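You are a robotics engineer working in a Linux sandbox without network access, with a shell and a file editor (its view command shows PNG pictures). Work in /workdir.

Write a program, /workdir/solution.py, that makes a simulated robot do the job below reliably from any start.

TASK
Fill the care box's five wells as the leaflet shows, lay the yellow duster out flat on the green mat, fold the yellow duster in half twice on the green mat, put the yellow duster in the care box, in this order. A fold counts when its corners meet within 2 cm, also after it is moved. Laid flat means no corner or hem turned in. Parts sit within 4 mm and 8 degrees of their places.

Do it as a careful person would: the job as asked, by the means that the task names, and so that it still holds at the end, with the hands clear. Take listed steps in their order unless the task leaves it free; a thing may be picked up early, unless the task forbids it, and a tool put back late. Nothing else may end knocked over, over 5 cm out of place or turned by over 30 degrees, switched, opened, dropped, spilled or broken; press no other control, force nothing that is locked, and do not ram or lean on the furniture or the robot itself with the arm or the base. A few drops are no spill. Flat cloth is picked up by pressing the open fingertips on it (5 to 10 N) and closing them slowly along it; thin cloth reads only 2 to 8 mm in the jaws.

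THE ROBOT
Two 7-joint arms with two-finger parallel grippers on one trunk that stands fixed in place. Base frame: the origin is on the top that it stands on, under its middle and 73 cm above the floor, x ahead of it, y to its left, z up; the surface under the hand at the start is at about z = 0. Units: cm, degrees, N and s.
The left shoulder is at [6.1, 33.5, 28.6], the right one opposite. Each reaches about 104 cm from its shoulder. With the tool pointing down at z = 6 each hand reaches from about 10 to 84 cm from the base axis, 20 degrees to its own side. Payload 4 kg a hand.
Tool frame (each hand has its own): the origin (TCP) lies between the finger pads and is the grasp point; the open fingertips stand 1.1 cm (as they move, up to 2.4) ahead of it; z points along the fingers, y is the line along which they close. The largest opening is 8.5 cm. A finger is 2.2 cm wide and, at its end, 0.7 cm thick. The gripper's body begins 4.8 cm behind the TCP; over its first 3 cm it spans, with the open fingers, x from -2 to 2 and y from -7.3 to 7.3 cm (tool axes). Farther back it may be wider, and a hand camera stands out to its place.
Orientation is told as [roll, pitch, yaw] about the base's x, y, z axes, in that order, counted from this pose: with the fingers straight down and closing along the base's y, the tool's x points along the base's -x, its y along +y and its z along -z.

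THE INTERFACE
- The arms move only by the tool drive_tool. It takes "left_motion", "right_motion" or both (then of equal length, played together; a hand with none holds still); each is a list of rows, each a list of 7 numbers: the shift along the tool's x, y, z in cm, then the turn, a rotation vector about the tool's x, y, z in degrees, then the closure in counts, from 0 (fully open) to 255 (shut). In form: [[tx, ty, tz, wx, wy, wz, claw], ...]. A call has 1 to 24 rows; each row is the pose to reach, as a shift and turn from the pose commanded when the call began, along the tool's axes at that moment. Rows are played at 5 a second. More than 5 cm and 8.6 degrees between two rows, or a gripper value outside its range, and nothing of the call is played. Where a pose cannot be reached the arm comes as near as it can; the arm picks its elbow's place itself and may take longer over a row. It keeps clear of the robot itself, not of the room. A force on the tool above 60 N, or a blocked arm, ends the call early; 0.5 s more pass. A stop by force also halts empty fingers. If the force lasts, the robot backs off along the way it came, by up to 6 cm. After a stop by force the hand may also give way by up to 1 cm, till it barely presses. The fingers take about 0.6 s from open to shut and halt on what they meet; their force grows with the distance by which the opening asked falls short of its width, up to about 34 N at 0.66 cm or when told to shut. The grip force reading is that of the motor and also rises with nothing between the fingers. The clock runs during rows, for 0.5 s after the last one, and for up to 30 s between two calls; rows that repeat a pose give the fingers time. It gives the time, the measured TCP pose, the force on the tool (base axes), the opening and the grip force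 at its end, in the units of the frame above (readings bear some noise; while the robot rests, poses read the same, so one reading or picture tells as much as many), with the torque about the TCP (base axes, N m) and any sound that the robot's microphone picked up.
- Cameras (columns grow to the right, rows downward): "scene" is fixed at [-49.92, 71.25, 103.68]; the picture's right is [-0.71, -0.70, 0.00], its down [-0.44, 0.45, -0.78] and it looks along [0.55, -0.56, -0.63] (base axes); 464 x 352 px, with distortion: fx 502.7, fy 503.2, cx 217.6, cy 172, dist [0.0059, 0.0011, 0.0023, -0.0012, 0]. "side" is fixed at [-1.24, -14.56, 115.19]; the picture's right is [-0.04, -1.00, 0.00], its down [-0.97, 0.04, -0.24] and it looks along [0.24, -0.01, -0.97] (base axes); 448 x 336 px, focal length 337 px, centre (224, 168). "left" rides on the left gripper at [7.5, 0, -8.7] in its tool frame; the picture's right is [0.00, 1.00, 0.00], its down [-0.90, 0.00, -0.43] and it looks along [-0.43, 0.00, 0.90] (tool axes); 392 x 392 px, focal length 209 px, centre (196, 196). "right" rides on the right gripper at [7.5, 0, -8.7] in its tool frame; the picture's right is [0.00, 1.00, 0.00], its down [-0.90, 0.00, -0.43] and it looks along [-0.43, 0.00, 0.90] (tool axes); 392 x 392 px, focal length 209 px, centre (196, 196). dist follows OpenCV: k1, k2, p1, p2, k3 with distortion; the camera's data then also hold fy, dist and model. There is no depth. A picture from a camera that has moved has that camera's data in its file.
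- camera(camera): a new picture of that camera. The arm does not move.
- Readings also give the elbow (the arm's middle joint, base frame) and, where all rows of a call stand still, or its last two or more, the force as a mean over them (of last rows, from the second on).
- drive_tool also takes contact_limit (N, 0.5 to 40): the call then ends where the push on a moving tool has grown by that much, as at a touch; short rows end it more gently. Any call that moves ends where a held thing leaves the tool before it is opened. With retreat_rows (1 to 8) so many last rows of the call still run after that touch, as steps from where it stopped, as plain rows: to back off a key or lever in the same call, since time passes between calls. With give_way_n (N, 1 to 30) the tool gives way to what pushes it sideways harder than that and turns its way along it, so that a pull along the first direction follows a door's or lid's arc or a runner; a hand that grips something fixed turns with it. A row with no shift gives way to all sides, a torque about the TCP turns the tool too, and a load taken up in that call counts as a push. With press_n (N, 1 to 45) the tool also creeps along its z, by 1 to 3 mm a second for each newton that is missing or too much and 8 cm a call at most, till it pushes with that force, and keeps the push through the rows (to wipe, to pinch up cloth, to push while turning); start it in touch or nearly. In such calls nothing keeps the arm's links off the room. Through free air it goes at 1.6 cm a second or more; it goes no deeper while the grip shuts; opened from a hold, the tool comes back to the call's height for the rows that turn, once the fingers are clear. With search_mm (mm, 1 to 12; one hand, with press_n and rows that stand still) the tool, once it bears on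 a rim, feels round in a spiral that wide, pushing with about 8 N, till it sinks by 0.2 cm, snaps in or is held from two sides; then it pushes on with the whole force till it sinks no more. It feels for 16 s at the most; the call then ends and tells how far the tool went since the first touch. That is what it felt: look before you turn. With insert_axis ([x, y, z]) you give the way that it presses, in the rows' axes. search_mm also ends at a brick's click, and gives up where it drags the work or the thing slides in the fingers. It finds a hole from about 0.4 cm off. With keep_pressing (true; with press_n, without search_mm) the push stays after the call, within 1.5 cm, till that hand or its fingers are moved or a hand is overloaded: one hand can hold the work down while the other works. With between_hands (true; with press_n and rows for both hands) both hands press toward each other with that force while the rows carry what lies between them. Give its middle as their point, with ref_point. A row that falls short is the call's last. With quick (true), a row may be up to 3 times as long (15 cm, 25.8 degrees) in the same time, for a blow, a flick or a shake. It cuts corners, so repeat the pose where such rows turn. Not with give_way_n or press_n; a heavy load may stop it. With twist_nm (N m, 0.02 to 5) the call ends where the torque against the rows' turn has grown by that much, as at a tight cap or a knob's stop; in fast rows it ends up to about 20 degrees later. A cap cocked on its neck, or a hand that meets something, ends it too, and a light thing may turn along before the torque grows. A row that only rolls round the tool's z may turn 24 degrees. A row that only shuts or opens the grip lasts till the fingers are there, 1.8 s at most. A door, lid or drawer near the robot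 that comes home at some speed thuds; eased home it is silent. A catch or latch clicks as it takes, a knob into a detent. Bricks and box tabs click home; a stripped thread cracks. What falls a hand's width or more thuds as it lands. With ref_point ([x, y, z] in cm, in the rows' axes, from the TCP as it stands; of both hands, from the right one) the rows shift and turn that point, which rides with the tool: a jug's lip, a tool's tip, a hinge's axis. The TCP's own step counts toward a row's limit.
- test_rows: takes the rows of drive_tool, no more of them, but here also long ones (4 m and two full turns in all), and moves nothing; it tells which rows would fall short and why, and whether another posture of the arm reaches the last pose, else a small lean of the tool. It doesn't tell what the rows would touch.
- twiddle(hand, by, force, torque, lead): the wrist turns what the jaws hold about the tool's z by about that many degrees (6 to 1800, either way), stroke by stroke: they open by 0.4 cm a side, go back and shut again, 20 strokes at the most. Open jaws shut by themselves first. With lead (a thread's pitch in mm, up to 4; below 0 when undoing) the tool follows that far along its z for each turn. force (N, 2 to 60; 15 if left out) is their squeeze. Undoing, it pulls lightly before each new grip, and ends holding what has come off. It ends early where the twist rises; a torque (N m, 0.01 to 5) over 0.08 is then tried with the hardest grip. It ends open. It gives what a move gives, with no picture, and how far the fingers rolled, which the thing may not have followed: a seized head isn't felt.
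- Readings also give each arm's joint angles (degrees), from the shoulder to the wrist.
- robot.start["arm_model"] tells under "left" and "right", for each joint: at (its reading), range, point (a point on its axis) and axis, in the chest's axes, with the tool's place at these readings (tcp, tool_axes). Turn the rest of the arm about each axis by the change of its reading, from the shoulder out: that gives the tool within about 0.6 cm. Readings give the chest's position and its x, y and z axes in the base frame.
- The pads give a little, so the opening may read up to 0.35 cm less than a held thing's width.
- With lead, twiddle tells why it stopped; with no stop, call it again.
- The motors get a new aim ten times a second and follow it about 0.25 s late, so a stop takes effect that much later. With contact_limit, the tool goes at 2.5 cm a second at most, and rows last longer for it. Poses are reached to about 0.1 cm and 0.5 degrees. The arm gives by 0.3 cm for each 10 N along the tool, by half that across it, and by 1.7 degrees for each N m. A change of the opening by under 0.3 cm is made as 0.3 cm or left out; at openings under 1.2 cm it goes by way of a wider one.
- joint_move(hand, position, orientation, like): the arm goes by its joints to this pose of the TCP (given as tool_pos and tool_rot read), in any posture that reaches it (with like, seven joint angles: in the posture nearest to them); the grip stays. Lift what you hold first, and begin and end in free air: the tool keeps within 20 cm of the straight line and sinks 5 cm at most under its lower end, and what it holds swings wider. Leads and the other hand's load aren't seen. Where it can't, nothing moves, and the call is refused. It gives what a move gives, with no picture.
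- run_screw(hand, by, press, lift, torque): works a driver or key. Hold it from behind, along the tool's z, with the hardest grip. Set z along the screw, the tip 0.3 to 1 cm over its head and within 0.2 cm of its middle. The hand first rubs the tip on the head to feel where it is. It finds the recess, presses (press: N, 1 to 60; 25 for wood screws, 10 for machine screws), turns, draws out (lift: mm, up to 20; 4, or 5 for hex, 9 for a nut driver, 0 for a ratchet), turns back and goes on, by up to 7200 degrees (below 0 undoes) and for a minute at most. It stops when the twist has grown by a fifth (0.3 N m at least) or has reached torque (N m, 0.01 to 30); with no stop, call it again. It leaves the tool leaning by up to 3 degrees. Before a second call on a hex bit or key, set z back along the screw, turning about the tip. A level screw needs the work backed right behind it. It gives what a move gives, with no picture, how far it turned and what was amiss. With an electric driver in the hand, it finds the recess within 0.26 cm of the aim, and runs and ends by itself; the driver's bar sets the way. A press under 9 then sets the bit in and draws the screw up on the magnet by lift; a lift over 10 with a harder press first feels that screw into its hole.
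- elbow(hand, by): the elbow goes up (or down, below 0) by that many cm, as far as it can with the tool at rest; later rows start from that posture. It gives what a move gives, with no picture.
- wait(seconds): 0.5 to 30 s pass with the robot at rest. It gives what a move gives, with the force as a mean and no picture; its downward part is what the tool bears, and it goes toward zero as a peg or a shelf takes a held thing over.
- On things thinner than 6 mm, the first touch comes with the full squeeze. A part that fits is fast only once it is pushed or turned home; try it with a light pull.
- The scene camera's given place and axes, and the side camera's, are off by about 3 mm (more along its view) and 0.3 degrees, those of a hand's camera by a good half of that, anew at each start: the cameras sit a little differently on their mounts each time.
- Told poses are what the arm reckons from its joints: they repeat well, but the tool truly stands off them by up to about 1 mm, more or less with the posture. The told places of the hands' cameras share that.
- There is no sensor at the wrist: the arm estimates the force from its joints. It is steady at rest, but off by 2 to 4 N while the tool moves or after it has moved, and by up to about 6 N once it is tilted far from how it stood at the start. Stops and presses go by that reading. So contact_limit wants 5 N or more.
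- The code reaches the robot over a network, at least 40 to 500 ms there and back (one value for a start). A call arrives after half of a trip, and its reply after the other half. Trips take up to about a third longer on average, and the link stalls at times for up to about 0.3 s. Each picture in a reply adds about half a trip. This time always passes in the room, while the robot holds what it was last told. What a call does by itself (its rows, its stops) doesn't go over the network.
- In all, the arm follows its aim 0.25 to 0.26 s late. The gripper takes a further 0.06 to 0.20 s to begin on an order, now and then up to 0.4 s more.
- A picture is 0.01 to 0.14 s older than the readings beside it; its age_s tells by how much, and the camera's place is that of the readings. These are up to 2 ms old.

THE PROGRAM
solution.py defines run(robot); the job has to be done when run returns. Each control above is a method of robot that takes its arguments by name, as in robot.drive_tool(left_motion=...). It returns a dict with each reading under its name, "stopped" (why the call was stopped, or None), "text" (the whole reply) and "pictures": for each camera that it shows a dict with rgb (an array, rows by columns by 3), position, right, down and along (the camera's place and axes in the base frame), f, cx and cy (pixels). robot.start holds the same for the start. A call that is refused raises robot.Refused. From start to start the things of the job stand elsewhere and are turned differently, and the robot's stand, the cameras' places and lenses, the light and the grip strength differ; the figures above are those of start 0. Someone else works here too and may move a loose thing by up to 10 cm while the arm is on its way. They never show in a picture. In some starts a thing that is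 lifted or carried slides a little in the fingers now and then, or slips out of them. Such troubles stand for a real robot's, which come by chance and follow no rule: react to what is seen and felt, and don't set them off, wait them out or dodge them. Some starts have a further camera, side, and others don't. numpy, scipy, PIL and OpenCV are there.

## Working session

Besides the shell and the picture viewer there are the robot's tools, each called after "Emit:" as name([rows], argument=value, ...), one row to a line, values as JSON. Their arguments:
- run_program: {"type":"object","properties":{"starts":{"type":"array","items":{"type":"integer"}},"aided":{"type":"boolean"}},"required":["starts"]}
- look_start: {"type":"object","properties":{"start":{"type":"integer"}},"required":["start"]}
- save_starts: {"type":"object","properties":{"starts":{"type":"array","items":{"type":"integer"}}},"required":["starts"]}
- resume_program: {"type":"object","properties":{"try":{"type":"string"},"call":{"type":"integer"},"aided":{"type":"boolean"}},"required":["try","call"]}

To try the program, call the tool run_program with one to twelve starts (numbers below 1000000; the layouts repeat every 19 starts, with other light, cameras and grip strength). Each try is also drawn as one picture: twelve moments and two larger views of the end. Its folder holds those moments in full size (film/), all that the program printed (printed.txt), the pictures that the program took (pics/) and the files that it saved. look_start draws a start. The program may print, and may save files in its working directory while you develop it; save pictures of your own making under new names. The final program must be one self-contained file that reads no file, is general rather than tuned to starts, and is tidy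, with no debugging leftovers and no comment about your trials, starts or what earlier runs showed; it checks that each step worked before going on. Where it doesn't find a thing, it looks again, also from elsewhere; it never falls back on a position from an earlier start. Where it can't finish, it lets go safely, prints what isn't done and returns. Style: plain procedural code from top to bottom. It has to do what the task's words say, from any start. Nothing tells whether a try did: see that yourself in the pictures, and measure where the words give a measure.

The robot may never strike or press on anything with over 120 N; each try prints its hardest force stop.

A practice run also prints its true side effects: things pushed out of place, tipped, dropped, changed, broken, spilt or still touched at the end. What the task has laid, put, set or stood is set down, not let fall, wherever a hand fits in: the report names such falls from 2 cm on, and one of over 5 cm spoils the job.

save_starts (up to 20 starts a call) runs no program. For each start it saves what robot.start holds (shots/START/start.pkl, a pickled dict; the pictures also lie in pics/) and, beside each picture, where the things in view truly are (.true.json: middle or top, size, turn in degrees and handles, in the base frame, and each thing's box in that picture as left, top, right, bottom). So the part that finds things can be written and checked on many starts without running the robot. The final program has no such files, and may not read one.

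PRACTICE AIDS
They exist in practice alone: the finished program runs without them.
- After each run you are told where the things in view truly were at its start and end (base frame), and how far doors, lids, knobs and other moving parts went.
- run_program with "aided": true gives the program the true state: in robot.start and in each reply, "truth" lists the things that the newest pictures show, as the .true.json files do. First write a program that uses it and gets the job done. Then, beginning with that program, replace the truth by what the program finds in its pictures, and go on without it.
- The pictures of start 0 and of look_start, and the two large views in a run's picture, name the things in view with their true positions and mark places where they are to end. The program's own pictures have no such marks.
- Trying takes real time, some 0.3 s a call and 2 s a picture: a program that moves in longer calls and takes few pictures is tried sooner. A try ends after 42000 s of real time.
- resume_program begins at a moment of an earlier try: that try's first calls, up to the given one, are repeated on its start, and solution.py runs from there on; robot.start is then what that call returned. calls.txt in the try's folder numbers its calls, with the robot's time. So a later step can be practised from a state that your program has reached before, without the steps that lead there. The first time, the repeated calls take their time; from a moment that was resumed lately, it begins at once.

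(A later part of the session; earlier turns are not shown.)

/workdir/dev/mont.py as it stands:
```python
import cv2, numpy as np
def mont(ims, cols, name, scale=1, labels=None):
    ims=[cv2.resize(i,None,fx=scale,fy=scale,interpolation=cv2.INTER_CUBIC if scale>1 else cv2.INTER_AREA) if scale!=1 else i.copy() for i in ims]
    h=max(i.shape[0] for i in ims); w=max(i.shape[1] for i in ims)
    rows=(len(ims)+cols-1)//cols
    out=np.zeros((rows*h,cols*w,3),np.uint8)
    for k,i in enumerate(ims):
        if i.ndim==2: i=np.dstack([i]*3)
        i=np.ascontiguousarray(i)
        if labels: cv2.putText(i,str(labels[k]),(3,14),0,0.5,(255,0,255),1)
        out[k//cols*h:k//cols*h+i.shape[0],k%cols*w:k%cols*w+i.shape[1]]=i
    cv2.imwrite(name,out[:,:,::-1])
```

View /workdir/v/a.png

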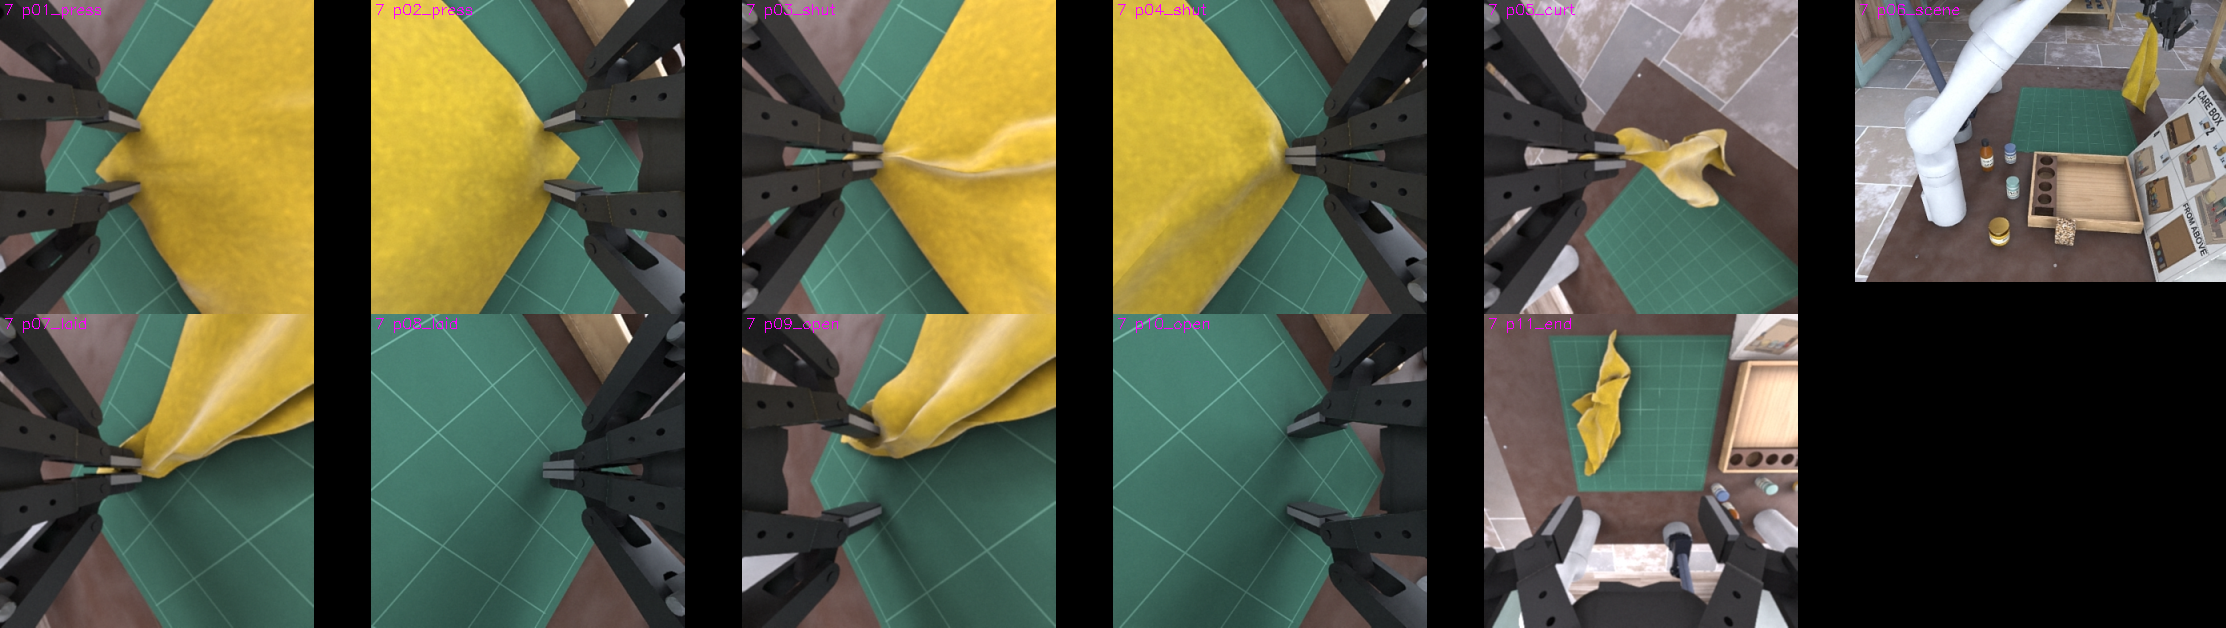

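```bash
cd /workdir; ls; ls dev runs; cat dev/lib1.py
```

```text
dev
pics
runs
shots
solution.py
start0
v
dev:
e1.py
e2.py
e3.py
e4.py
e5.py
fv.py
kin.py
lib0.py
lib1.py
mock.py
mont.py
pm.py
t1.py

runs:
002_start0
003_start0
004_start0
004_start1
004_start5
005_start0
005_start1
005_start13
005_start2
005_start5
005_start9
006_start0
006_start1
006_start11
006_start13
006_start17
006_start2
006_start3
006_start4
006_start5
006_start6
006_start7
006_start9
007_start7
import numpy as np, cv2, pickle, time
from scipy.spatial.transform import Rotation as Rot
from scipy import ndimage
np.set_printoptions(precision=1, suppress=True, linewidth=200)
R0 = np.diag([-1.0, 1.0, -1.0])
UP = np.array([0, 0, 1.0])
HANDS = ('left', 'right')
SH = {'left': np.array([6, 33, 28.58]), 'right': np.array([6, -33, 28.58])}
TIP = 2.35
S = {}
T0 = time.time()
def log(*a):
    with open('log.txt', 'a') as f:
        print('[%5.1f|%4.0f|%d]' % (S['last']['clock'], time.time() - T0, S['calls']), *a, file=f)
def unit(v):
    v = np.array(v, float); return v / np.linalg.norm(v)
def wrap(a):
    return (a + 180) % 360 - 180
def head(v):
    return float(np.degrees(np.arctan2(v[1], v[0])))
def way(a):
    return np.array([np.cos(np.radians(a)), np.sin(np.radians(a)), 0])
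def at(p, z):
    return np.array([p[0], p[1], z], float)
def turn(axis, deg):
    return Rot.from_rotvec(unit(axis) * deg, degrees=True).as_matrix()
def rpy(*a):
    return Rot.from_euler('xyz', a, degrees=True).as_matrix() @ R0
def meas(h):
    r = S['last']
    return np.array(r[h + '_tool_pos'], float), rpy(*r[h + '_tool_rot'])
def claw(gap):
    return float(np.interp(gap, [-1, 0, 4.17, 5.24, 8.52], [255, 229, 126.5, 100, 0]))
def init(robot):
    S.update(robot=robot, last=robot.start, n=0, calls=0)
    if 'clock' not in robot.start: S['last'] = robot.wait(seconds=0.5)
    st = S['last']
    S['cmd'] = {h: meas(h) for h in HANDS}
    S['claw'] = {h: 255 if st[h + '_finger_gap'] < 1.2 else claw(st[h + '_finger_gap']) for h in HANDS}
def natural(h, p, R):
    w = np.array(p, float) - 30.95 * R[:, 2] - SH[h]
    d = np.linalg.norm(w); a, b = 42.08, 31.44
    az = np.arctan2(w[1], w[0]); dd = np.clip(d, 12, a + b - .01)
    q4 = np.pi - np.arccos((a * a + b * b - dd * dd) / (2 * a * b))
    q2 = np.arccos(w[2] / d) - np.arccos((a * a + dd * dd - b * b) / (2 * a * dd))
    M = Rot.from_euler('ZY', [az, q2 + q4]).as_matrix().T @ R @ np.diag([-1., -1, 1])
    q5, q6, q7 = np.arctan2(M[1, 2], M[0, 2]), np.arccos(np.clip(M[2, 2], -1, 1)), np.arctan2(M[2, 1], -M[2, 0])
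    s = 1 if h == 'left' else -1
    return np.degrees([-s * az, q2, 0, q4, s * q5, q6, s * q7]), d
def easy(h, p, R):
    q, d = natural(h, p, R)
    return 28 <= d <= 70.5 and q[5] < 104
def downward(yaw):
    return turn(UP, yaw) @ np.diag([1., -1, -1])
def lean(h, tip, yaw):
    """pose with the fingertips at tip, leaning along the arm as little as its reach needs"""
    side = np.cross(tip - SH[h], UP)
    for t in sorted(np.arange(-45, 70, 1.0), key=abs):
        R = turn(side, t) @ downward(yaw)
        if easy(h, tip - TIP * R[:, 2], R):
            return tip - TIP * R[:, 2], R
    log('NO LEAN', h, tip)
    return tip + TIP * UP, downward(yaw)
def level(h, tip, yaw):
    for t in sorted(np.arange(-32, 50, 1.0), key=abs):
        R = turn(way(yaw - 90), t) @ downward(yaw)
        p = tip - TIP * R[:, 2] + UP * 1.1 * abs(R[2, 0])
        if easy(h, p, R):
            return p, R, t
def play(paths, **kw):
    n = max(len(p) for p in paths.values())
    for k in range(0, n, 24):
        args = {}
        for h, p in paths.items():
            p = (p + [p[-1]] * (n - len(p)))[k:k + 24]
            p0, Rc = S['cmd'][h]
            args[h + '_motion'] = [[*map(float, Rc.T @ (q - p0)), *map(float, Rot.from_matrix(Rc.T @ R).as_rotvec(degrees=True)), float(c)] for q, R, c in p]
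            S['cmd'][h] = (np.array(p[-1][0], float), p[-1][1]); S['claw'][h] = p[-1][2]
        r = S['last'] = S['robot'].drive_tool(**args, **kw); S['calls'] += 1
        for h in paths:
            if r['stopped'] or 'press_n' in kw or np.linalg.norm(meas(h)[0] - S['cmd'][h][0]) > 0.7:
                if 'press_n' not in kw: log('SHORT', h, S['cmd'][h][0], meas(h)[0], r[h + '_joint angles'], [l for l in r['text'].split('\n') if not l.startswith(('left', 'right', 'chest', 'clock'))])
                S['cmd'][h] = meas(h)
                if 'press_n' in kw and not r['stopped']:
                    S['cmd'][h] = (meas(h)[0] + 0.03 * kw['press_n'] * meas(h)[1][:, 2], meas(h)[1])
        if r['stopped']:
            log('STOPPED', r['stopped']); break
    return r
def move(ways, step=4.5, hold=0, **kw):
    """ways: hand -> list of (pos, R) or (pos, R, claw)"""
    m = max(len(w) for w in ways.values())
    pts = {h: [(*S['cmd'][h], S['claw'][h])] for h in ways}
    for h, w in ways.items():
        for g in w + [w[-1]] * (m - len(w)):
            pts[h].append((np.array(g[0], float), g[1], g[2] if len(g) > 2 else pts[h][-1][2]))
    cost = [max(max(np.linalg.norm(p[i + 1][0] - p[i][0]) / step, np.degrees(Rot.from_matrix(p[i][1].T @ p[i + 1][1]).magnitude()) / 8, 1e-3) for p in pts.values()) for i in range(m)]
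    ends = np.concatenate([[0], np.cumsum(cost)])
    n = int(np.ceil(ends[-1])); paths = {h: [] for h in ways}
    for t in np.linspace(0, ends[-1], n + 1)[1:]:
        i = min(np.searchsorted(ends, t) - 1, m - 1); f = (t - ends[i]) / cost[i]
        for h, p in pts.items():
            v = Rot.from_matrix(p[i][1].T @ p[i + 1][1]).as_rotvec()
            paths[h].append((p[i][0] + f * (p[i + 1][0] - p[i][0]), p[i][1] @ Rot.from_rotvec(v * f).as_matrix(), p[i + 1][2]))
    return play({h: p + [p[-1]] * hold for h, p in paths.items()}, **kw)
def jmove(h, p, R):
    q, d = natural(h, p, R)
    S['last'] = S['robot'].joint_move(hand=h, position=[float(v) for v in p], orientation=[float(v) for v in Rot.from_matrix(R @ R0).as_euler('xyz', degrees=True)], like=[float(v) for v in q]); S['calls'] += 1
    S['cmd'][h] = meas(h)
def snap(cam, tag=None):
    r = S['robot'].camera(camera=cam); S['calls'] += 1
    p = r['pictures'][cam]
    S['n'] += 1
    pickle.dump({'pic': p, 'truth': r.get('truth'), 'read': {k: v for k, v in S['last'].items() if k not in ('pictures', 'truth', 'text')}}, open('p%02d_%s.pkl' % (S['n'], tag or cam), 'wb'))
    return p
def show(h, tag=''):
    r = S['last']
    log(tag, h, r[h + '_tool_pos'], 'F', r[h + '_wrist_force'], 'gap', r[h + '_finger_gap'], 'gf', r[h + '_grip_force'], 'q', np.round(r[h + '_joint angles']).astype(int))
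def thing(name, key=None):
    for t in S['last'].get('truth') or []:
        if t['name'] == name and (key is None or key in t): return t
def du(tag=''):
    t = thing('yellow duster')
    log(tag, 'duster', t and (t['own_corners'], t['top_z'], t['lies_open']))
def project(pic, P):
    d = np.asarray(P, float) - pic['position']
    z = np.maximum(d @ pic['along'], 1e-3)
    return np.stack([pic['cx'] + pic['f'] * (d @ pic['right']) / z, pic['cy'] + pic['f'] * (d @ pic['down']) / z], -1)
CELL = 0.2
def flat_view(pic, centre, half, z):
    n = int(2 * half / CELL)
    g = (np.arange(n) - (n - 1) / 2) * CELL
    P = np.stack([*np.meshgrid(centre[0] + g, centre[1] + g, indexing='ij'), np.full((n, n), z)], -1)
    uv = project(pic, P).astype(np.float32) - 0.5
    return cv2.remap(pic['rgb'], uv[..., 0], uv[..., 1], cv2.INTER_LINEAR), P
def yellow(rgb):
    r, g, b = np.moveaxis(cv2.GaussianBlur(rgb.astype(np.float32), (0, 0), 0.8), -1, 0)
    y = (r + g) / 2 - b
    sat = y / (r + 10)
    core = (sat > 0.45) & (g > 0.65 * r) & (g < 1.05 * r) & (y > 40)
    if core.sum() < 50: return core
    return (r > 0.97 * g) & (g > 0.65 * r) & ((y > 0.5 * np.median(y[core])) | (sat > 0.42) & (y > 25))
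def outline(pic, centre, half=30, z=0.4):
    im, P = flat_view(pic, centre, half, z)
    m = cv2.morphologyEx(yellow(im).astype(np.uint8), cv2.MORPH_CLOSE, np.ones((3, 3), np.uint8))
    c = max(cv2.findContours(m, cv2.RETR_EXTERNAL, cv2.CHAIN_APPROX_NONE)[0], key=cv2.contourArea)[:, 0]
    c = ndimage.gaussian_filter1d(P[c[:, 1], c[:, 0], :2], 1.5, axis=0, mode='wrap')
    s = np.concatenate([[0], np.cumsum(np.linalg.norm(np.diff(np.vstack([c, c[:1]]), axis=0), axis=1))])
    t = np.arange(0, s[-1], 0.25)
    c = np.stack([np.interp(t, s[:-1], c[:, k], period=s[-1]) for k in range(2)], 1)
    if area(c) < 0: c = c[::-1]
    return c
def cross(a, b):
    return a[..., 0] * b[..., 1] - a[..., 1] * b[..., 0]
def area(c):
    return cross(c, np.roll(c, -1, 0)).sum() / 2
def angles(c, near, far):
    a = np.roll(c, far, 0) - np.roll(c, near, 0); b = np.roll(c, -far, 0) - np.roll(c, -near, 0)
    return np.degrees(np.arctan2(cross(b, a), (a * b).sum(1))) % 360, a, b
def tips(c):
    sharp = angles(c, 0, 8)[0]
    ang, a, b = angles(c, 3, 20)
    out = []
    for i in np.flatnonzero((sharp == ndimage.minimum_filter1d(sharp, 21, mode='wrap')) & (sharp < 145)):
        u = head(b[i]) + ang[i] / 2
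        out.append(dict(i=i, p=at(c[i], 0), inward=wrap(u), angle=ang[i], sharp=sharp[i]))
    return out
def pinch_pose(h, tip, yaw, spin=0):
    best = None
    az = head(tip - SH[h])
    for dy in range(-90, 91, 10):
        for y in (yaw + dy, yaw + dy + 180):
            y = az + wrap(y - az)
            lv = level(h, tip, y)
            if lv:
                cost = abs(dy) + abs(lv[2]) * 1.2 + 2 * max(0, abs(y - az) - 100) + 2 * max(0, abs(y + spin - az) - 100) + 0.05 * abs(y - az)
                if best is None or cost < best[0]: best = (cost, lv[0], lv[1], y, lv[2], dy)
    log('pinch pose', h, tip, 'yaw %.0f tilt %.0f dev %.0f' % best[3:])
    return best[1:4]
def yaw_now(h):
    R = S['cmd'][h][1]
    v = np.cross(R[:, 2], -UP); n = np.linalg.norm(v)
    if n > 1e-6: R = turn(v, np.degrees(np.arcsin(min(n, 1)))) @ R
    return head(R[:, 0])
def tip_now(h):
    p, R = S['cmd'][h]
    return p + TIP * R[:, 2]
def glide(h, pts, yaws=None):
    """waypoints for the fingertips along pts"""
    cur, y0 = tip_now(h), yaw_now(h)
    out = []
    for k, p in enumerate(pts):
        az0, az1 = head(cur - SH[h]), head(p - SH[h])
        y0 = az0 + wrap(y0 - az0)
        y1 = y0 if yaws is None else az1 + wrap(yaws[k] - az1)
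        for f in (0.25, 0.5, 0.75, 1):
            out.append(lean(h, cur + (p - cur) * f, y0 + (y1 - y0) * f))
        cur, y0 = p, y1
    return out
def pinch(poses, gap=4.0, force=7, rows=6):
    ways = {}
    for h, (p, R, y) in poses.items():
        ways[h] = [(*w, claw(gap)) for w in glide(h, [p + TIP * R[:, 2] + UP * 10], [y])[:-1]] + [(p + UP * 9, R), (p + UP * 0.4, R)]
    move(ways)
    cs = [claw(gap)] * 3 + list(np.linspace(claw(gap), 255, rows + 1)[1:]) + [255] * 2
    play({h: [(*S['cmd'][h], c) for c in cs] for h in poses}, press_n=force)
    for h in poses: show(h, 'pinch')
def release(hands, gap=4.0):
    play({h: [(S['cmd'][h][0] + UP * z, S['cmd'][h][1], claw(gap)) for z in (0, 0, 0, 1, 3, 6)] for h in hands})

def stay(hands, cs, dz=None, **kw):
    dz = [0] * len(cs) if dz is None else dz
    return play({h: [(S['cmd'][h][0] + UP * z, S['cmd'][h][1], c) for c, z in zip(cs, dz)] for h in hands}, **kw)
def shows(hands, tag=''):
    for h in hands: show(h, tag)
def park(mat):
    return np.array([32, mat[1] - 40, 24.0])
def look(mat, tag, centre=None, z=37):
    centre = mat if centre is None else centre
    ways = {'left': [(*w, 0) for w in glide('left', [at(centre, z) + [2, 0, 0]], [0])]}
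    ways['right'] = glide('right', [at(tip_now('right'), 20) * .7 + .3 * park(mat), park(mat)], [yaw_now('right'), 30])[1::2]
    move(ways)
    c = outline(snap('left', tag), centre)
    T = tips(c); du(tag)
    log('area %.0f' % area(c), [(t['p'][:2].round(1).tolist(), int(t['angle']), int(t['sharp'])) for t in T])
    return c, T
def hover(poses, gap):
    ways = {}
    for h, (p, R, y) in poses.items():
        ways[h] = [(*w, claw(gap)) for w in glide(h, [p + TIP * R[:, 2] + UP * 10], [y])[:-1]] + [(p + UP * 9, R), (p + UP * 0.3, R)]
    move(ways)
```

```bash
cd /workdir; cat dev/e4.py; echo ------; cat dev/e5.py; echo -----; cat dev/mock.py; echo ----; cat dev/pm.py; echo ----; cat dev/fv.py
```

```text
SIDE = 30
def park(mat):
    return np.array([32, mat[1] - 40, 24.0])
def look(mat, tag, centre=None):
    centre = mat if centre is None else centre
    ways = {'left': [(*w, 0) for w in glide('left', [at(centre, 37) + [1, 0, 0]], [0])]}
    ways['right'] = glide('right', [at(tip_now('right'), 20) * .7 + .3 * park(mat), park(mat)], [yaw_now('right'), 30])[1::2]
    move(ways)
    c = outline(snap('left', tag), centre)
    T = tips(c); du(tag)
    log('area %.0f' % area(c), [(t['p'][:2].round(1).tolist(), int(t['angle']), int(t['sharp'])) for t in T])
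    return c, T
def spot(t, d=2.3):
    return at(t['p'] + d * way(t['inward']), 0.3)
def drag_out(h, t, mat, length, dirn):
    y_end = dirn + 180
    ps = pinch_pose(h, spot(t), t['inward'], wrap(y_end - t['inward']))
    pinch({h: ps})
    g = tip_now(h); d = way(dirn)
    if dirn == 0: mat = np.array([42, mat[1] - 3, 0])
    a = at(mat - 21 * d, length + 3)
    az = head(a - SH[h])
    y = az + np.clip(wrap(ps[2] + wrap(y_end - t['inward']) - az), -110, 110)
    move({h: glide(h, [at(g, 8), at((g + a) / 2, length + 3), a], [ps[2], ps[2], y])}, hold=2); du('hang'); show(h)
    move({h: glide(h, [at(mat - 5 * d, length * .45), at(mat + 10 * d, 7), at(mat + 19 * d, 1.0)])}, step=3); show(h)
    release([h])
    return mat + 21 * d
def spread(ta, tb, c, mat):
    mid = at(c.mean(0), 0)
    best = None
    for L, R in ((ta, tb), (tb, ta)):
        spin = wrap(90 - head(L['p'] - R['p']))
        if best is None or abs(spin) < abs(best[0]): best = (spin, L, R)
    spin, L, R = best
    ps = {'left': pinch_pose('left', spot(L), L['inward'], spin), 'right': pinch_pose('right', spot(R), R['inward'], spin)}
    pinch(ps)
    g = {h: tip_now(h) for h in HANDS}
    w = np.linalg.norm((g['left'] - g['right'])[:2]); m0 = (g['left'] + g['right']) / 2; a0 = head(g['left'] - g['right'])
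    log('spread width', w, 'spin', spin)
    def both(keys):
        return {h: glide(h, [m + s * (w + e) / 2 * way(a0 + spin * f) for m, f, e in keys], [ps[h][2] + spin * f for m, f, e in keys]) for h, s in (('left', 1), ('right', -1))}
    top = np.array([22, mat[1], 34])
    move(both([(at(m0, 8), 0, 0), (at(.7 * m0 + .3 * top, 25), .3, 0), (at(.3 * m0 + .7 * top, 34), .7, 0), (top, 1, 0.3)]), hold=2); du('curtain'); show('left'); show('right')
    snap('scene')
    move(both([(at(mat + [-8, 0, 0], 22), 1, .3), (at(mat + [4, 0, 0], 8), 1, .3), (at(mat + [13, 0, 0], 1.0), 1, .3)]), step=3); show('left'); show('right')
    release(HANDS)
def run(robot):
    init(robot)
    d = thing('yellow duster'); mat = at(thing('green mat')['top'], 0); m = at(d['centre'], 0)
    jmove('right', *lean('right', park(mat), 30))
    jmove('left', *lean('left', at(m, 30), 0))
    c, T = look(mat, 'heap', m)
    t = max(T, key=lambda t: t['p'][0])
    end = drag_out('left', t, mat, 42, 0)
    c, T = look(mat, 'drag1')
    t = max(T, key=lambda t: np.linalg.norm(t['p'] - end))
    end = drag_out('left', t, mat, 42, 75)
    c, T = look(mat, 'drag2')
    A = min(T, key=lambda t: np.linalg.norm(t['p'] - end))
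    far = max(T, key=lambda t: np.linalg.norm(t['p'] - end))
    u = unit(far['p'] - A['p'])
    G = max([t for t in T if t is not A], key=lambda t: abs(cross(u, t['p'] - A['p'])) - max(0, abs(np.linalg.norm(t['p'] - A['p']) - SIDE) - 2))
    spread(A, G, c, mat)
    c, T = look(mat, 'spread1')
    def score(a, b):
        return abs(a['angle'] - 90) + abs(b['angle'] - 90) + 6 * abs(np.linalg.norm(a['p'] - b['p']) - SIDE)
    a, b = min([(a, b) for i, a in enumerate(T) for b in T[:i]], key=lambda p: score(*p))
    spread(a, b, c, mat)
    c, T = look(mat, 'spread2')
------
def run(robot):
    init(robot)
    mat = np.array([39.5, 13.5, 0]); C = np.array(thing('yellow duster')['own_corners'])
    g = {'left': at(C[2], .3) + 2.8 * way(-47), 'right': at(C[1], .3) + 2.8 * way(43)}
    ps = {'left': pinch_pose('left', g['left'], -47), 'right': pinch_pose('right', g['right'], 43)}
    hover(ps, 3.5); shows(HANDS, 'hover')
    stay(HANDS, [claw(3.5)] * 3, press_n=6); shows(HANDS, 'press'); snap('left', 'press'); snap('right', 'press')
    stay(HANDS, [claw(x) for x in (2.9, 2.3, 1.7, 1.1)], [.03, .05, .08, .1]); shows(HANDS, 'close1')
    stay(HANDS, [claw(.5), 255, 255], [.05, .2, .25]); shows(HANDS, 'close2'); du(); snap('left', 'shut'); snap('right', 'shut')
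    w = np.linalg.norm(tip_now('left') - tip_now('right')); log('w', w)
    def both(keys):
        return {h: glide(h, [np.array([x, mat[1] + s * (w + e) / 2, z]) for x, z, e in keys]) for h, s in (('left', 1), ('right', -1))}
    move(both([(36, 8, 0), (48, 27, 0), (62, 33, 0)]), hold=2); du('curtain'); shows(HANDS); snap('left', 'curt'); snap('scene')
    move(both([(62, 31, 0), (57, 25, 0), (46, 11, 0)]), step=3); du('half')
    move(both([(36, 3.5, 0), (27, 1.0, 0)]), step=3); du('laid'); shows(HANDS); snap('left', 'laid'); snap('right', 'laid')
    ps = {h: pinch_pose(h, at(tip_now(h), .3), yaw_now(h)) for h in HANDS}
    move({h: [(p + UP * .2, R)] for h, (p, R, y) in ps.items()})
    stay(HANDS, [255] * 2, press_n=4); shows(HANDS, 'press')
    stay(HANDS, [claw(x) for x in (1, 2, 3, 4, 5)], [0, -.02, -.05, -.12, -.25]); shows(HANDS, 'open'); snap('left', 'open'); snap('right', 'open')
    stay(HANDS, [claw(5)] * 3, [1, 3, 6])
    look(mat, 'end')
-----
"""kinematic stand-in: follows rows exactly, draws a fixed polygon as the duster"""
import sys, os, pickle, json, runpy, numpy as np, cv2
from scipy.spatial.transform import Rotation as Rot
R0=np.diag([-1.,1,-1])
class Refused(Exception): pass
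class Mock:
    Refused=Refused
    def __init__(s,n):
        s.start=pickle.load(open(f'/workdir/shots/{n}/start.pkl','rb'))
        T={}
        for c in s.start['pictures']:
            for t in json.load(open(f'/workdir/shots/{n}/pics/000_{c}.true.json'))['things']: T[t['name']+str('top' in t)]=t
        s.truth=s.start['truth']=list(T.values()); s.T=T
        s.pose={h:(np.array(s.start[h+'_tool_pos']),Rot.from_euler('xyz',s.start[h+'_tool_rot'],degrees=True).as_matrix()@R0) for h in('left','right')}
        s.t=0; s.gap={'left':8.5,'right':8.5}; s.npic=0
    def reply(s):
        r=dict(s.start,clock=s.t,pictures={},stopped=None)
        for h,(p,R) in s.pose.items():
            r[h+'_tool_pos']=p.round(2).tolist(); r[h+'_tool_rot']=Rot.from_matrix(R@R0).as_euler('xyz',degrees=True).tolist(); r[h+'_finger_gap']=s.gap[h]
        return r
    def drive_tool(s,left_motion=None,right_motion=None,**kw):
        for h,m in(('left',left_motion),('right',right_motion)):
            if m is None: continue
            m=np.array(m); assert 1<=len(m)<=24 and m[:,6].min()>=0 and m[:,6].max()<=255
            p,R=s.pose[h]; prev=np.zeros(7); k=3 if kw.get('quick') else 1
            for row in m:
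                assert np.linalg.norm(row[:3]-prev[:3])<=5*k,(h,row,prev)
                assert np.degrees((Rot.from_rotvec(prev[3:6],degrees=True).inv()*Rot.from_rotvec(row[3:6],degrees=True)).magnitude())<=8.6*k,(h,row,prev)
                prev=row
                RR=R@Rot.from_rotvec(row[3:6],degrees=True).as_matrix(); pp=p+R@row[:3]
                d=np.linalg.norm(pp-30.95*RR[:,2]-[6,33 if h=='left' else -33,28.6])
                if not 25.5<d<72.5: print('reach',h,pp.round(1),round(d,1),'t',s.t)
            s.pose[h]=(pp,RR); s.gap[h]=max(0.3,8.5*(1-row[6]/229)); n=len(m)
        s.t+=n*.2+.9
        return s.reply()
    def joint_move(s,hand,position,orientation,like=None):
        s.pose[hand]=(np.array(position),Rot.from_euler('xyz',orientation,degrees=True).as_matrix()@R0); s.t+=8
        return s.reply()
    def wait(s,seconds): s.t+=seconds; return s.reply()
    def camera(s,camera):
        s.t+=.5; s.npic+=1
        if camera not in s.pose: return dict(pictures={camera:s.start['pictures'][camera]},truth=s.truth)
        p,R=s.pose[camera]
        pic=dict(position=p+R@[7.5,0,-8.7],right=R[:,1],down=R@[-.903,0,-.429],along=R@[-.429,0,.903],f=209.4,cx=196.,cy=196.)
        im=np.zeros((392,392,3),np.uint8); im[:]=(110,85,80)
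        m=np.array(s.T['green matTrue']['top'])
        def draw(P,col):
            d=P-pic['position']; z=d@pic['along']
            uv=np.stack([196+209.4*(d@pic['right'])/z,196+209.4*(d@pic['down'])/z],1)-.5
            if z.min()>1: cv2.fillPoly(im,[(uv*16).astype(np.int32)],col,cv2.LINE_AA,4)
        sq=np.array([[1,1,0],[1,-1,0],[-1,-1,0],[-1,1,0.]])
        draw(m+21*sq,(70,125,100)); draw(m+s.shape(s)(sq) if hasattr(s,'shape') else m+15*sq@Rot.from_euler('z',.1).as_matrix(),(215,175,40))
        pic['rgb']=im
        return dict(pictures={camera:pic},truth=s.truth,stopped=None)
if __name__=='__main__':
    os.makedirs('/tmp/mock',exist_ok=True); os.chdir('/tmp/mock')
    for n in map(int,sys.argv[1:]):
        if os.path.exists('log.txt'): os.remove('log.txt')
        r=Mock(n); runpy.run_path('/workdir/solution.py')['run'](r); print(n,'done',r.t)
        os.system('grep -E "NO |SHORT" log.txt')
----
import pickle,glob,sys
sys.path.insert(0,'dev')
from mont import *
def up(p):
    im=p['rgb']
    if im.shape[0]!=im.shape[1]: return im
    ref=np.array([1.,0,0]) if abs(p['along'][2])>0.7 else np.array([0,0,1.])
    v=[-p['down']@ref,p['right']@ref,p['down']@ref,-p['right']@ref]
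    return np.rot90(im,int(np.argmax(v)))
if __name__=='__main__':
    cols=int(sys.argv[2]) if len(sys.argv)>2 else 4; sc=float(sys.argv[3]) if len(sys.argv)>3 else 1
    F=[]
    for d in sorted(glob.glob(sys.argv[1])):
        G=sorted(glob.glob(d+'/p[0-9]*.pkl'))
        if len(sys.argv)>4:
            a=sys.argv[4]
            G=eval('G['+a+']') if ':' in a else [G[i] for i in eval(a+',') if i<len(G)] if a[0] in '-0123456789' else [g for g in G if any(t in g.split('/')[-1] for t in a.split(','))]
        F+=G
    P=[pickle.load(open(f,'rb')) for f in F]
    mont([up(p['pic']) for p in P],cols,'v/a.png',scale=sc,labels=[f.split('/')[-2].split('start')[1]+' '+f.split('/')[-1][:-4] for f in F])
----
import sys,glob; sys.path.insert(0,'dev')
exec(open('dev/lib1.py').read())
from mont import mont
ims=[];lab=[]
cols=int(sys.argv[2]); sc=float(sys.argv[3]); tags=sys.argv[4].split(','); half=float(sys.argv[5]) if len(sys.argv)>5 else 25
for d in sorted(glob.glob(sys.argv[1]),key=lambda d:int(d.split('start')[1])):
  for f in sorted(glob.glob(d+'/p[0-9]*.pkl')):
    if not any(t in f.split('/')[-1] for t in tags): continue
    D=pickle.load(open(f,'rb')); t=[t for t in D['truth'] or [] if 'duster' in t['name']]
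    pic=D['pic']; m=t[0]['centre'] if t else pic['position']-pic['along']*pic['position'][2]/pic['along'][2]
    im,P=flat_view(pic,m,half,.4); im=im[::-1,::-1].copy()
    im=cv2.resize(im,None,fx=sc,fy=sc,interpolation=cv2.INTER_CUBIC)
    if t:
      for k,c in enumerate(t[0]['own_corners']):
        c=np.array(c); c=pic['position']+(c-pic['position'])*(pic['position'][2]-.4)/(pic['position'][2]-c[2])
        q=(int((P[-1,-1,1]-c[1])/CELL*sc),int((P[-1,-1,0]-c[0])/CELL*sc))
        cv2.circle(im,q,3,[(255,0,0),(0,0,255),(255,0,255),(0,0,0)][k],1)
    ims.append(im); lab.append(d.split('start')[1]+' '+f.split('/')[-1][4:-4])
mont(ims,cols,'v/a.png',1,labels=lab)
```

View /workdir/start0/pics/000_scene.png

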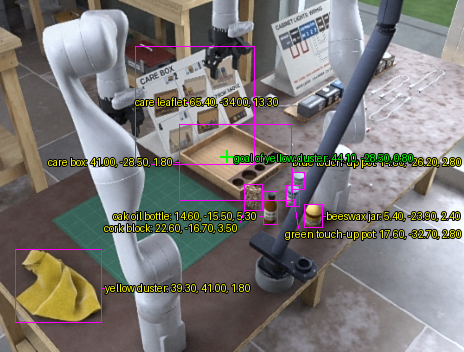

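```bash
cd /workdir; cat runs/007_start7/log.txt | cut -c1-260; python3 dev/pm.py 'runs/007*' 4 1
```

```text
[108.8|1071|0] pinch pose left [34.6 27.2  0.3] yaw -47 tilt 0 dev 0
[108.8|1071|0] pinch pose right [33.7 -0.1  0.3] yaw 43 tilt 0 dev 0
[111.5|1083|1] hover left [34.63, 27.29, 2.93] F [1.7, 1.0, 0.9] gap 3.81 gf 0.1 q [-138  -40 -132  134  -62   33  103]
[111.5|1083|1] hover right [33.7, -0.24, 2.8] F [0.1, -0.9, -0.9] gap 3.75 gf 0.2 q [ 38  42 -18 109  23  33 -28]
[112.7|1095|2] press left [34.66, 27.27, 2.7] F [0.5, 0.7, 4.8] gap 3.81 gf 0.2 q [-138  -40 -132  134  -63   32  104]
[112.7|1095|2] press right [33.74, -0.19, 2.63] F [-1.5, -2.2, 8.1] gap 3.81 gf 0.9 q [ 38  42 -18 109  23  33 -27]
[114.6|1115|5] close1 left [34.62, 27.1, 2.83] F [-0.8, -1.9, 7.5] gap 1.71 gf 0.8 q [-138  -40 -132  134  -62   33  103]
[114.6|1115|5] close1 right [33.82, 0.08, 2.8] F [-1.1, 2.1, 6.9] gap 1.59 gf 1.9 q [ 38  42 -18 109  23  33 -28]
[115.9|1135|6] close2 left [34.59, 27.23, 2.9] F [0.2, -1.6, 1.7] gap 0.36 gf 6.6 q [-138  -40 -131  134  -62   33  103]
[115.9|1135|6] close2 right [33.78, -0.14, 2.78] F [0.5, 0.5, 2.6] gap 0.0 gf 21.8 q [ 37  42 -18 109  22  33 -27]
[115.9|1135|6]  duster ([[48.7, -0.1, 1.3], [31.7, -1.3, 0.4], [33.2, 29.3, 0.3], [48.2, 27.2, 0.6]], 2.3, 0.69)
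[115.9|1139|8] w 27.491107179801517
[119.4|1183|9] curtain duster ([[66.6, 16.7, 0.4], [57.4, 26.5, 6.2], [58.4, 28.8, 32.6], [62.9, 31.7, 10.4]], 33.9, 0.14)
[119.4|1183|9]  left [61.97, 27.18, 35.4] F [0.3, -0.3, 0.0] gap 0.33 gf 5.5 q [-156  -44 -119   45  -39  106   63]
[119.4|1183|9]  right [61.72, -0.47, 35.14] F [0.8, 0.8, -0.3] gap 0.0 gf 21.7 q [ 24  45 -22  34  16  94   7]
[122.2|1224|12] half duster ([[63.7, 16.7, 0.1], [57.5, 27.7, 0.3], [42.5, 29.2, 10.4], [57.9, 29.4, 0.4]], 11.8, 0.21)
[124.4|1258|13] laid duster ([[61.6, 18.9, 0.1], [45.3, 29.9, 0.3], [24.2, 30.4, 0.9], [45.9, 31.4, 1.2]], 5.1, 0.27)
[124.4|1258|13]  left [27.33, 27.13, 3.37] F [0.4, -0.3, 1.3] gap 0.33 gf 5.6 q [-130  -42 -125  137  -52   40   94]
[124.4|1258|13]  right [26.9, -0.25, 3.14] F [0.9, -0.4, -1.0] gap 0.0 gf 21.7 q [ 46  38 -16 117  22  28 -35]
[124.4|1263|15] pinch pose left [27.  27.2  0.3] yaw -47 tilt -12 dev 0
[124.4|1263|15] pinch pose right [27.  -0.2  0.3] yaw 43 tilt 0 dev 0
[126.5|1287|17] press left [27.37, 26.86, 3.03] F [0.4, -0.4, 3.1] gap 0.33 gf 5.4 q [-121  -45 -123  136  -51   38   86]
[126.5|1287|17] press right [26.98, -0.24, 2.59] F [0.8, -1.0, 4.2] gap 0.0 gf 21.8 q [ 46  39 -15 117  22  27 -35]
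[129.3|1315|18] open left [27.26, 26.82, 2.73] F [1.4, -0.8, 2.7] gap 4.95 gf 0.0 q [-121  -45 -123  137  -52   38   86]
[129.3|1315|18] open right [27.01, -0.29, 2.31] F [0.6, 0.6, 2.3] gap 5.04 gf 0.1 q [ 46  39 -15 117  22  26 -35]
[133.8|1336|23] end duster ([[61.6, 18.9, 0.1], [45.2, 29.9, 0.3], [25.0, 31.1, 0.3], [45.8, 31.3, 1.6]], 4.8, 0.28)
[133.8|1336|23] area 244 [([53.4, 16.2], 111, 131), ([60.9, 19.2], 33, 16), ([45.7, 31.2], 98, 88), ([40.1, 30.8], 164, 142), ([24.9, 30.6], 36, 84)]
```

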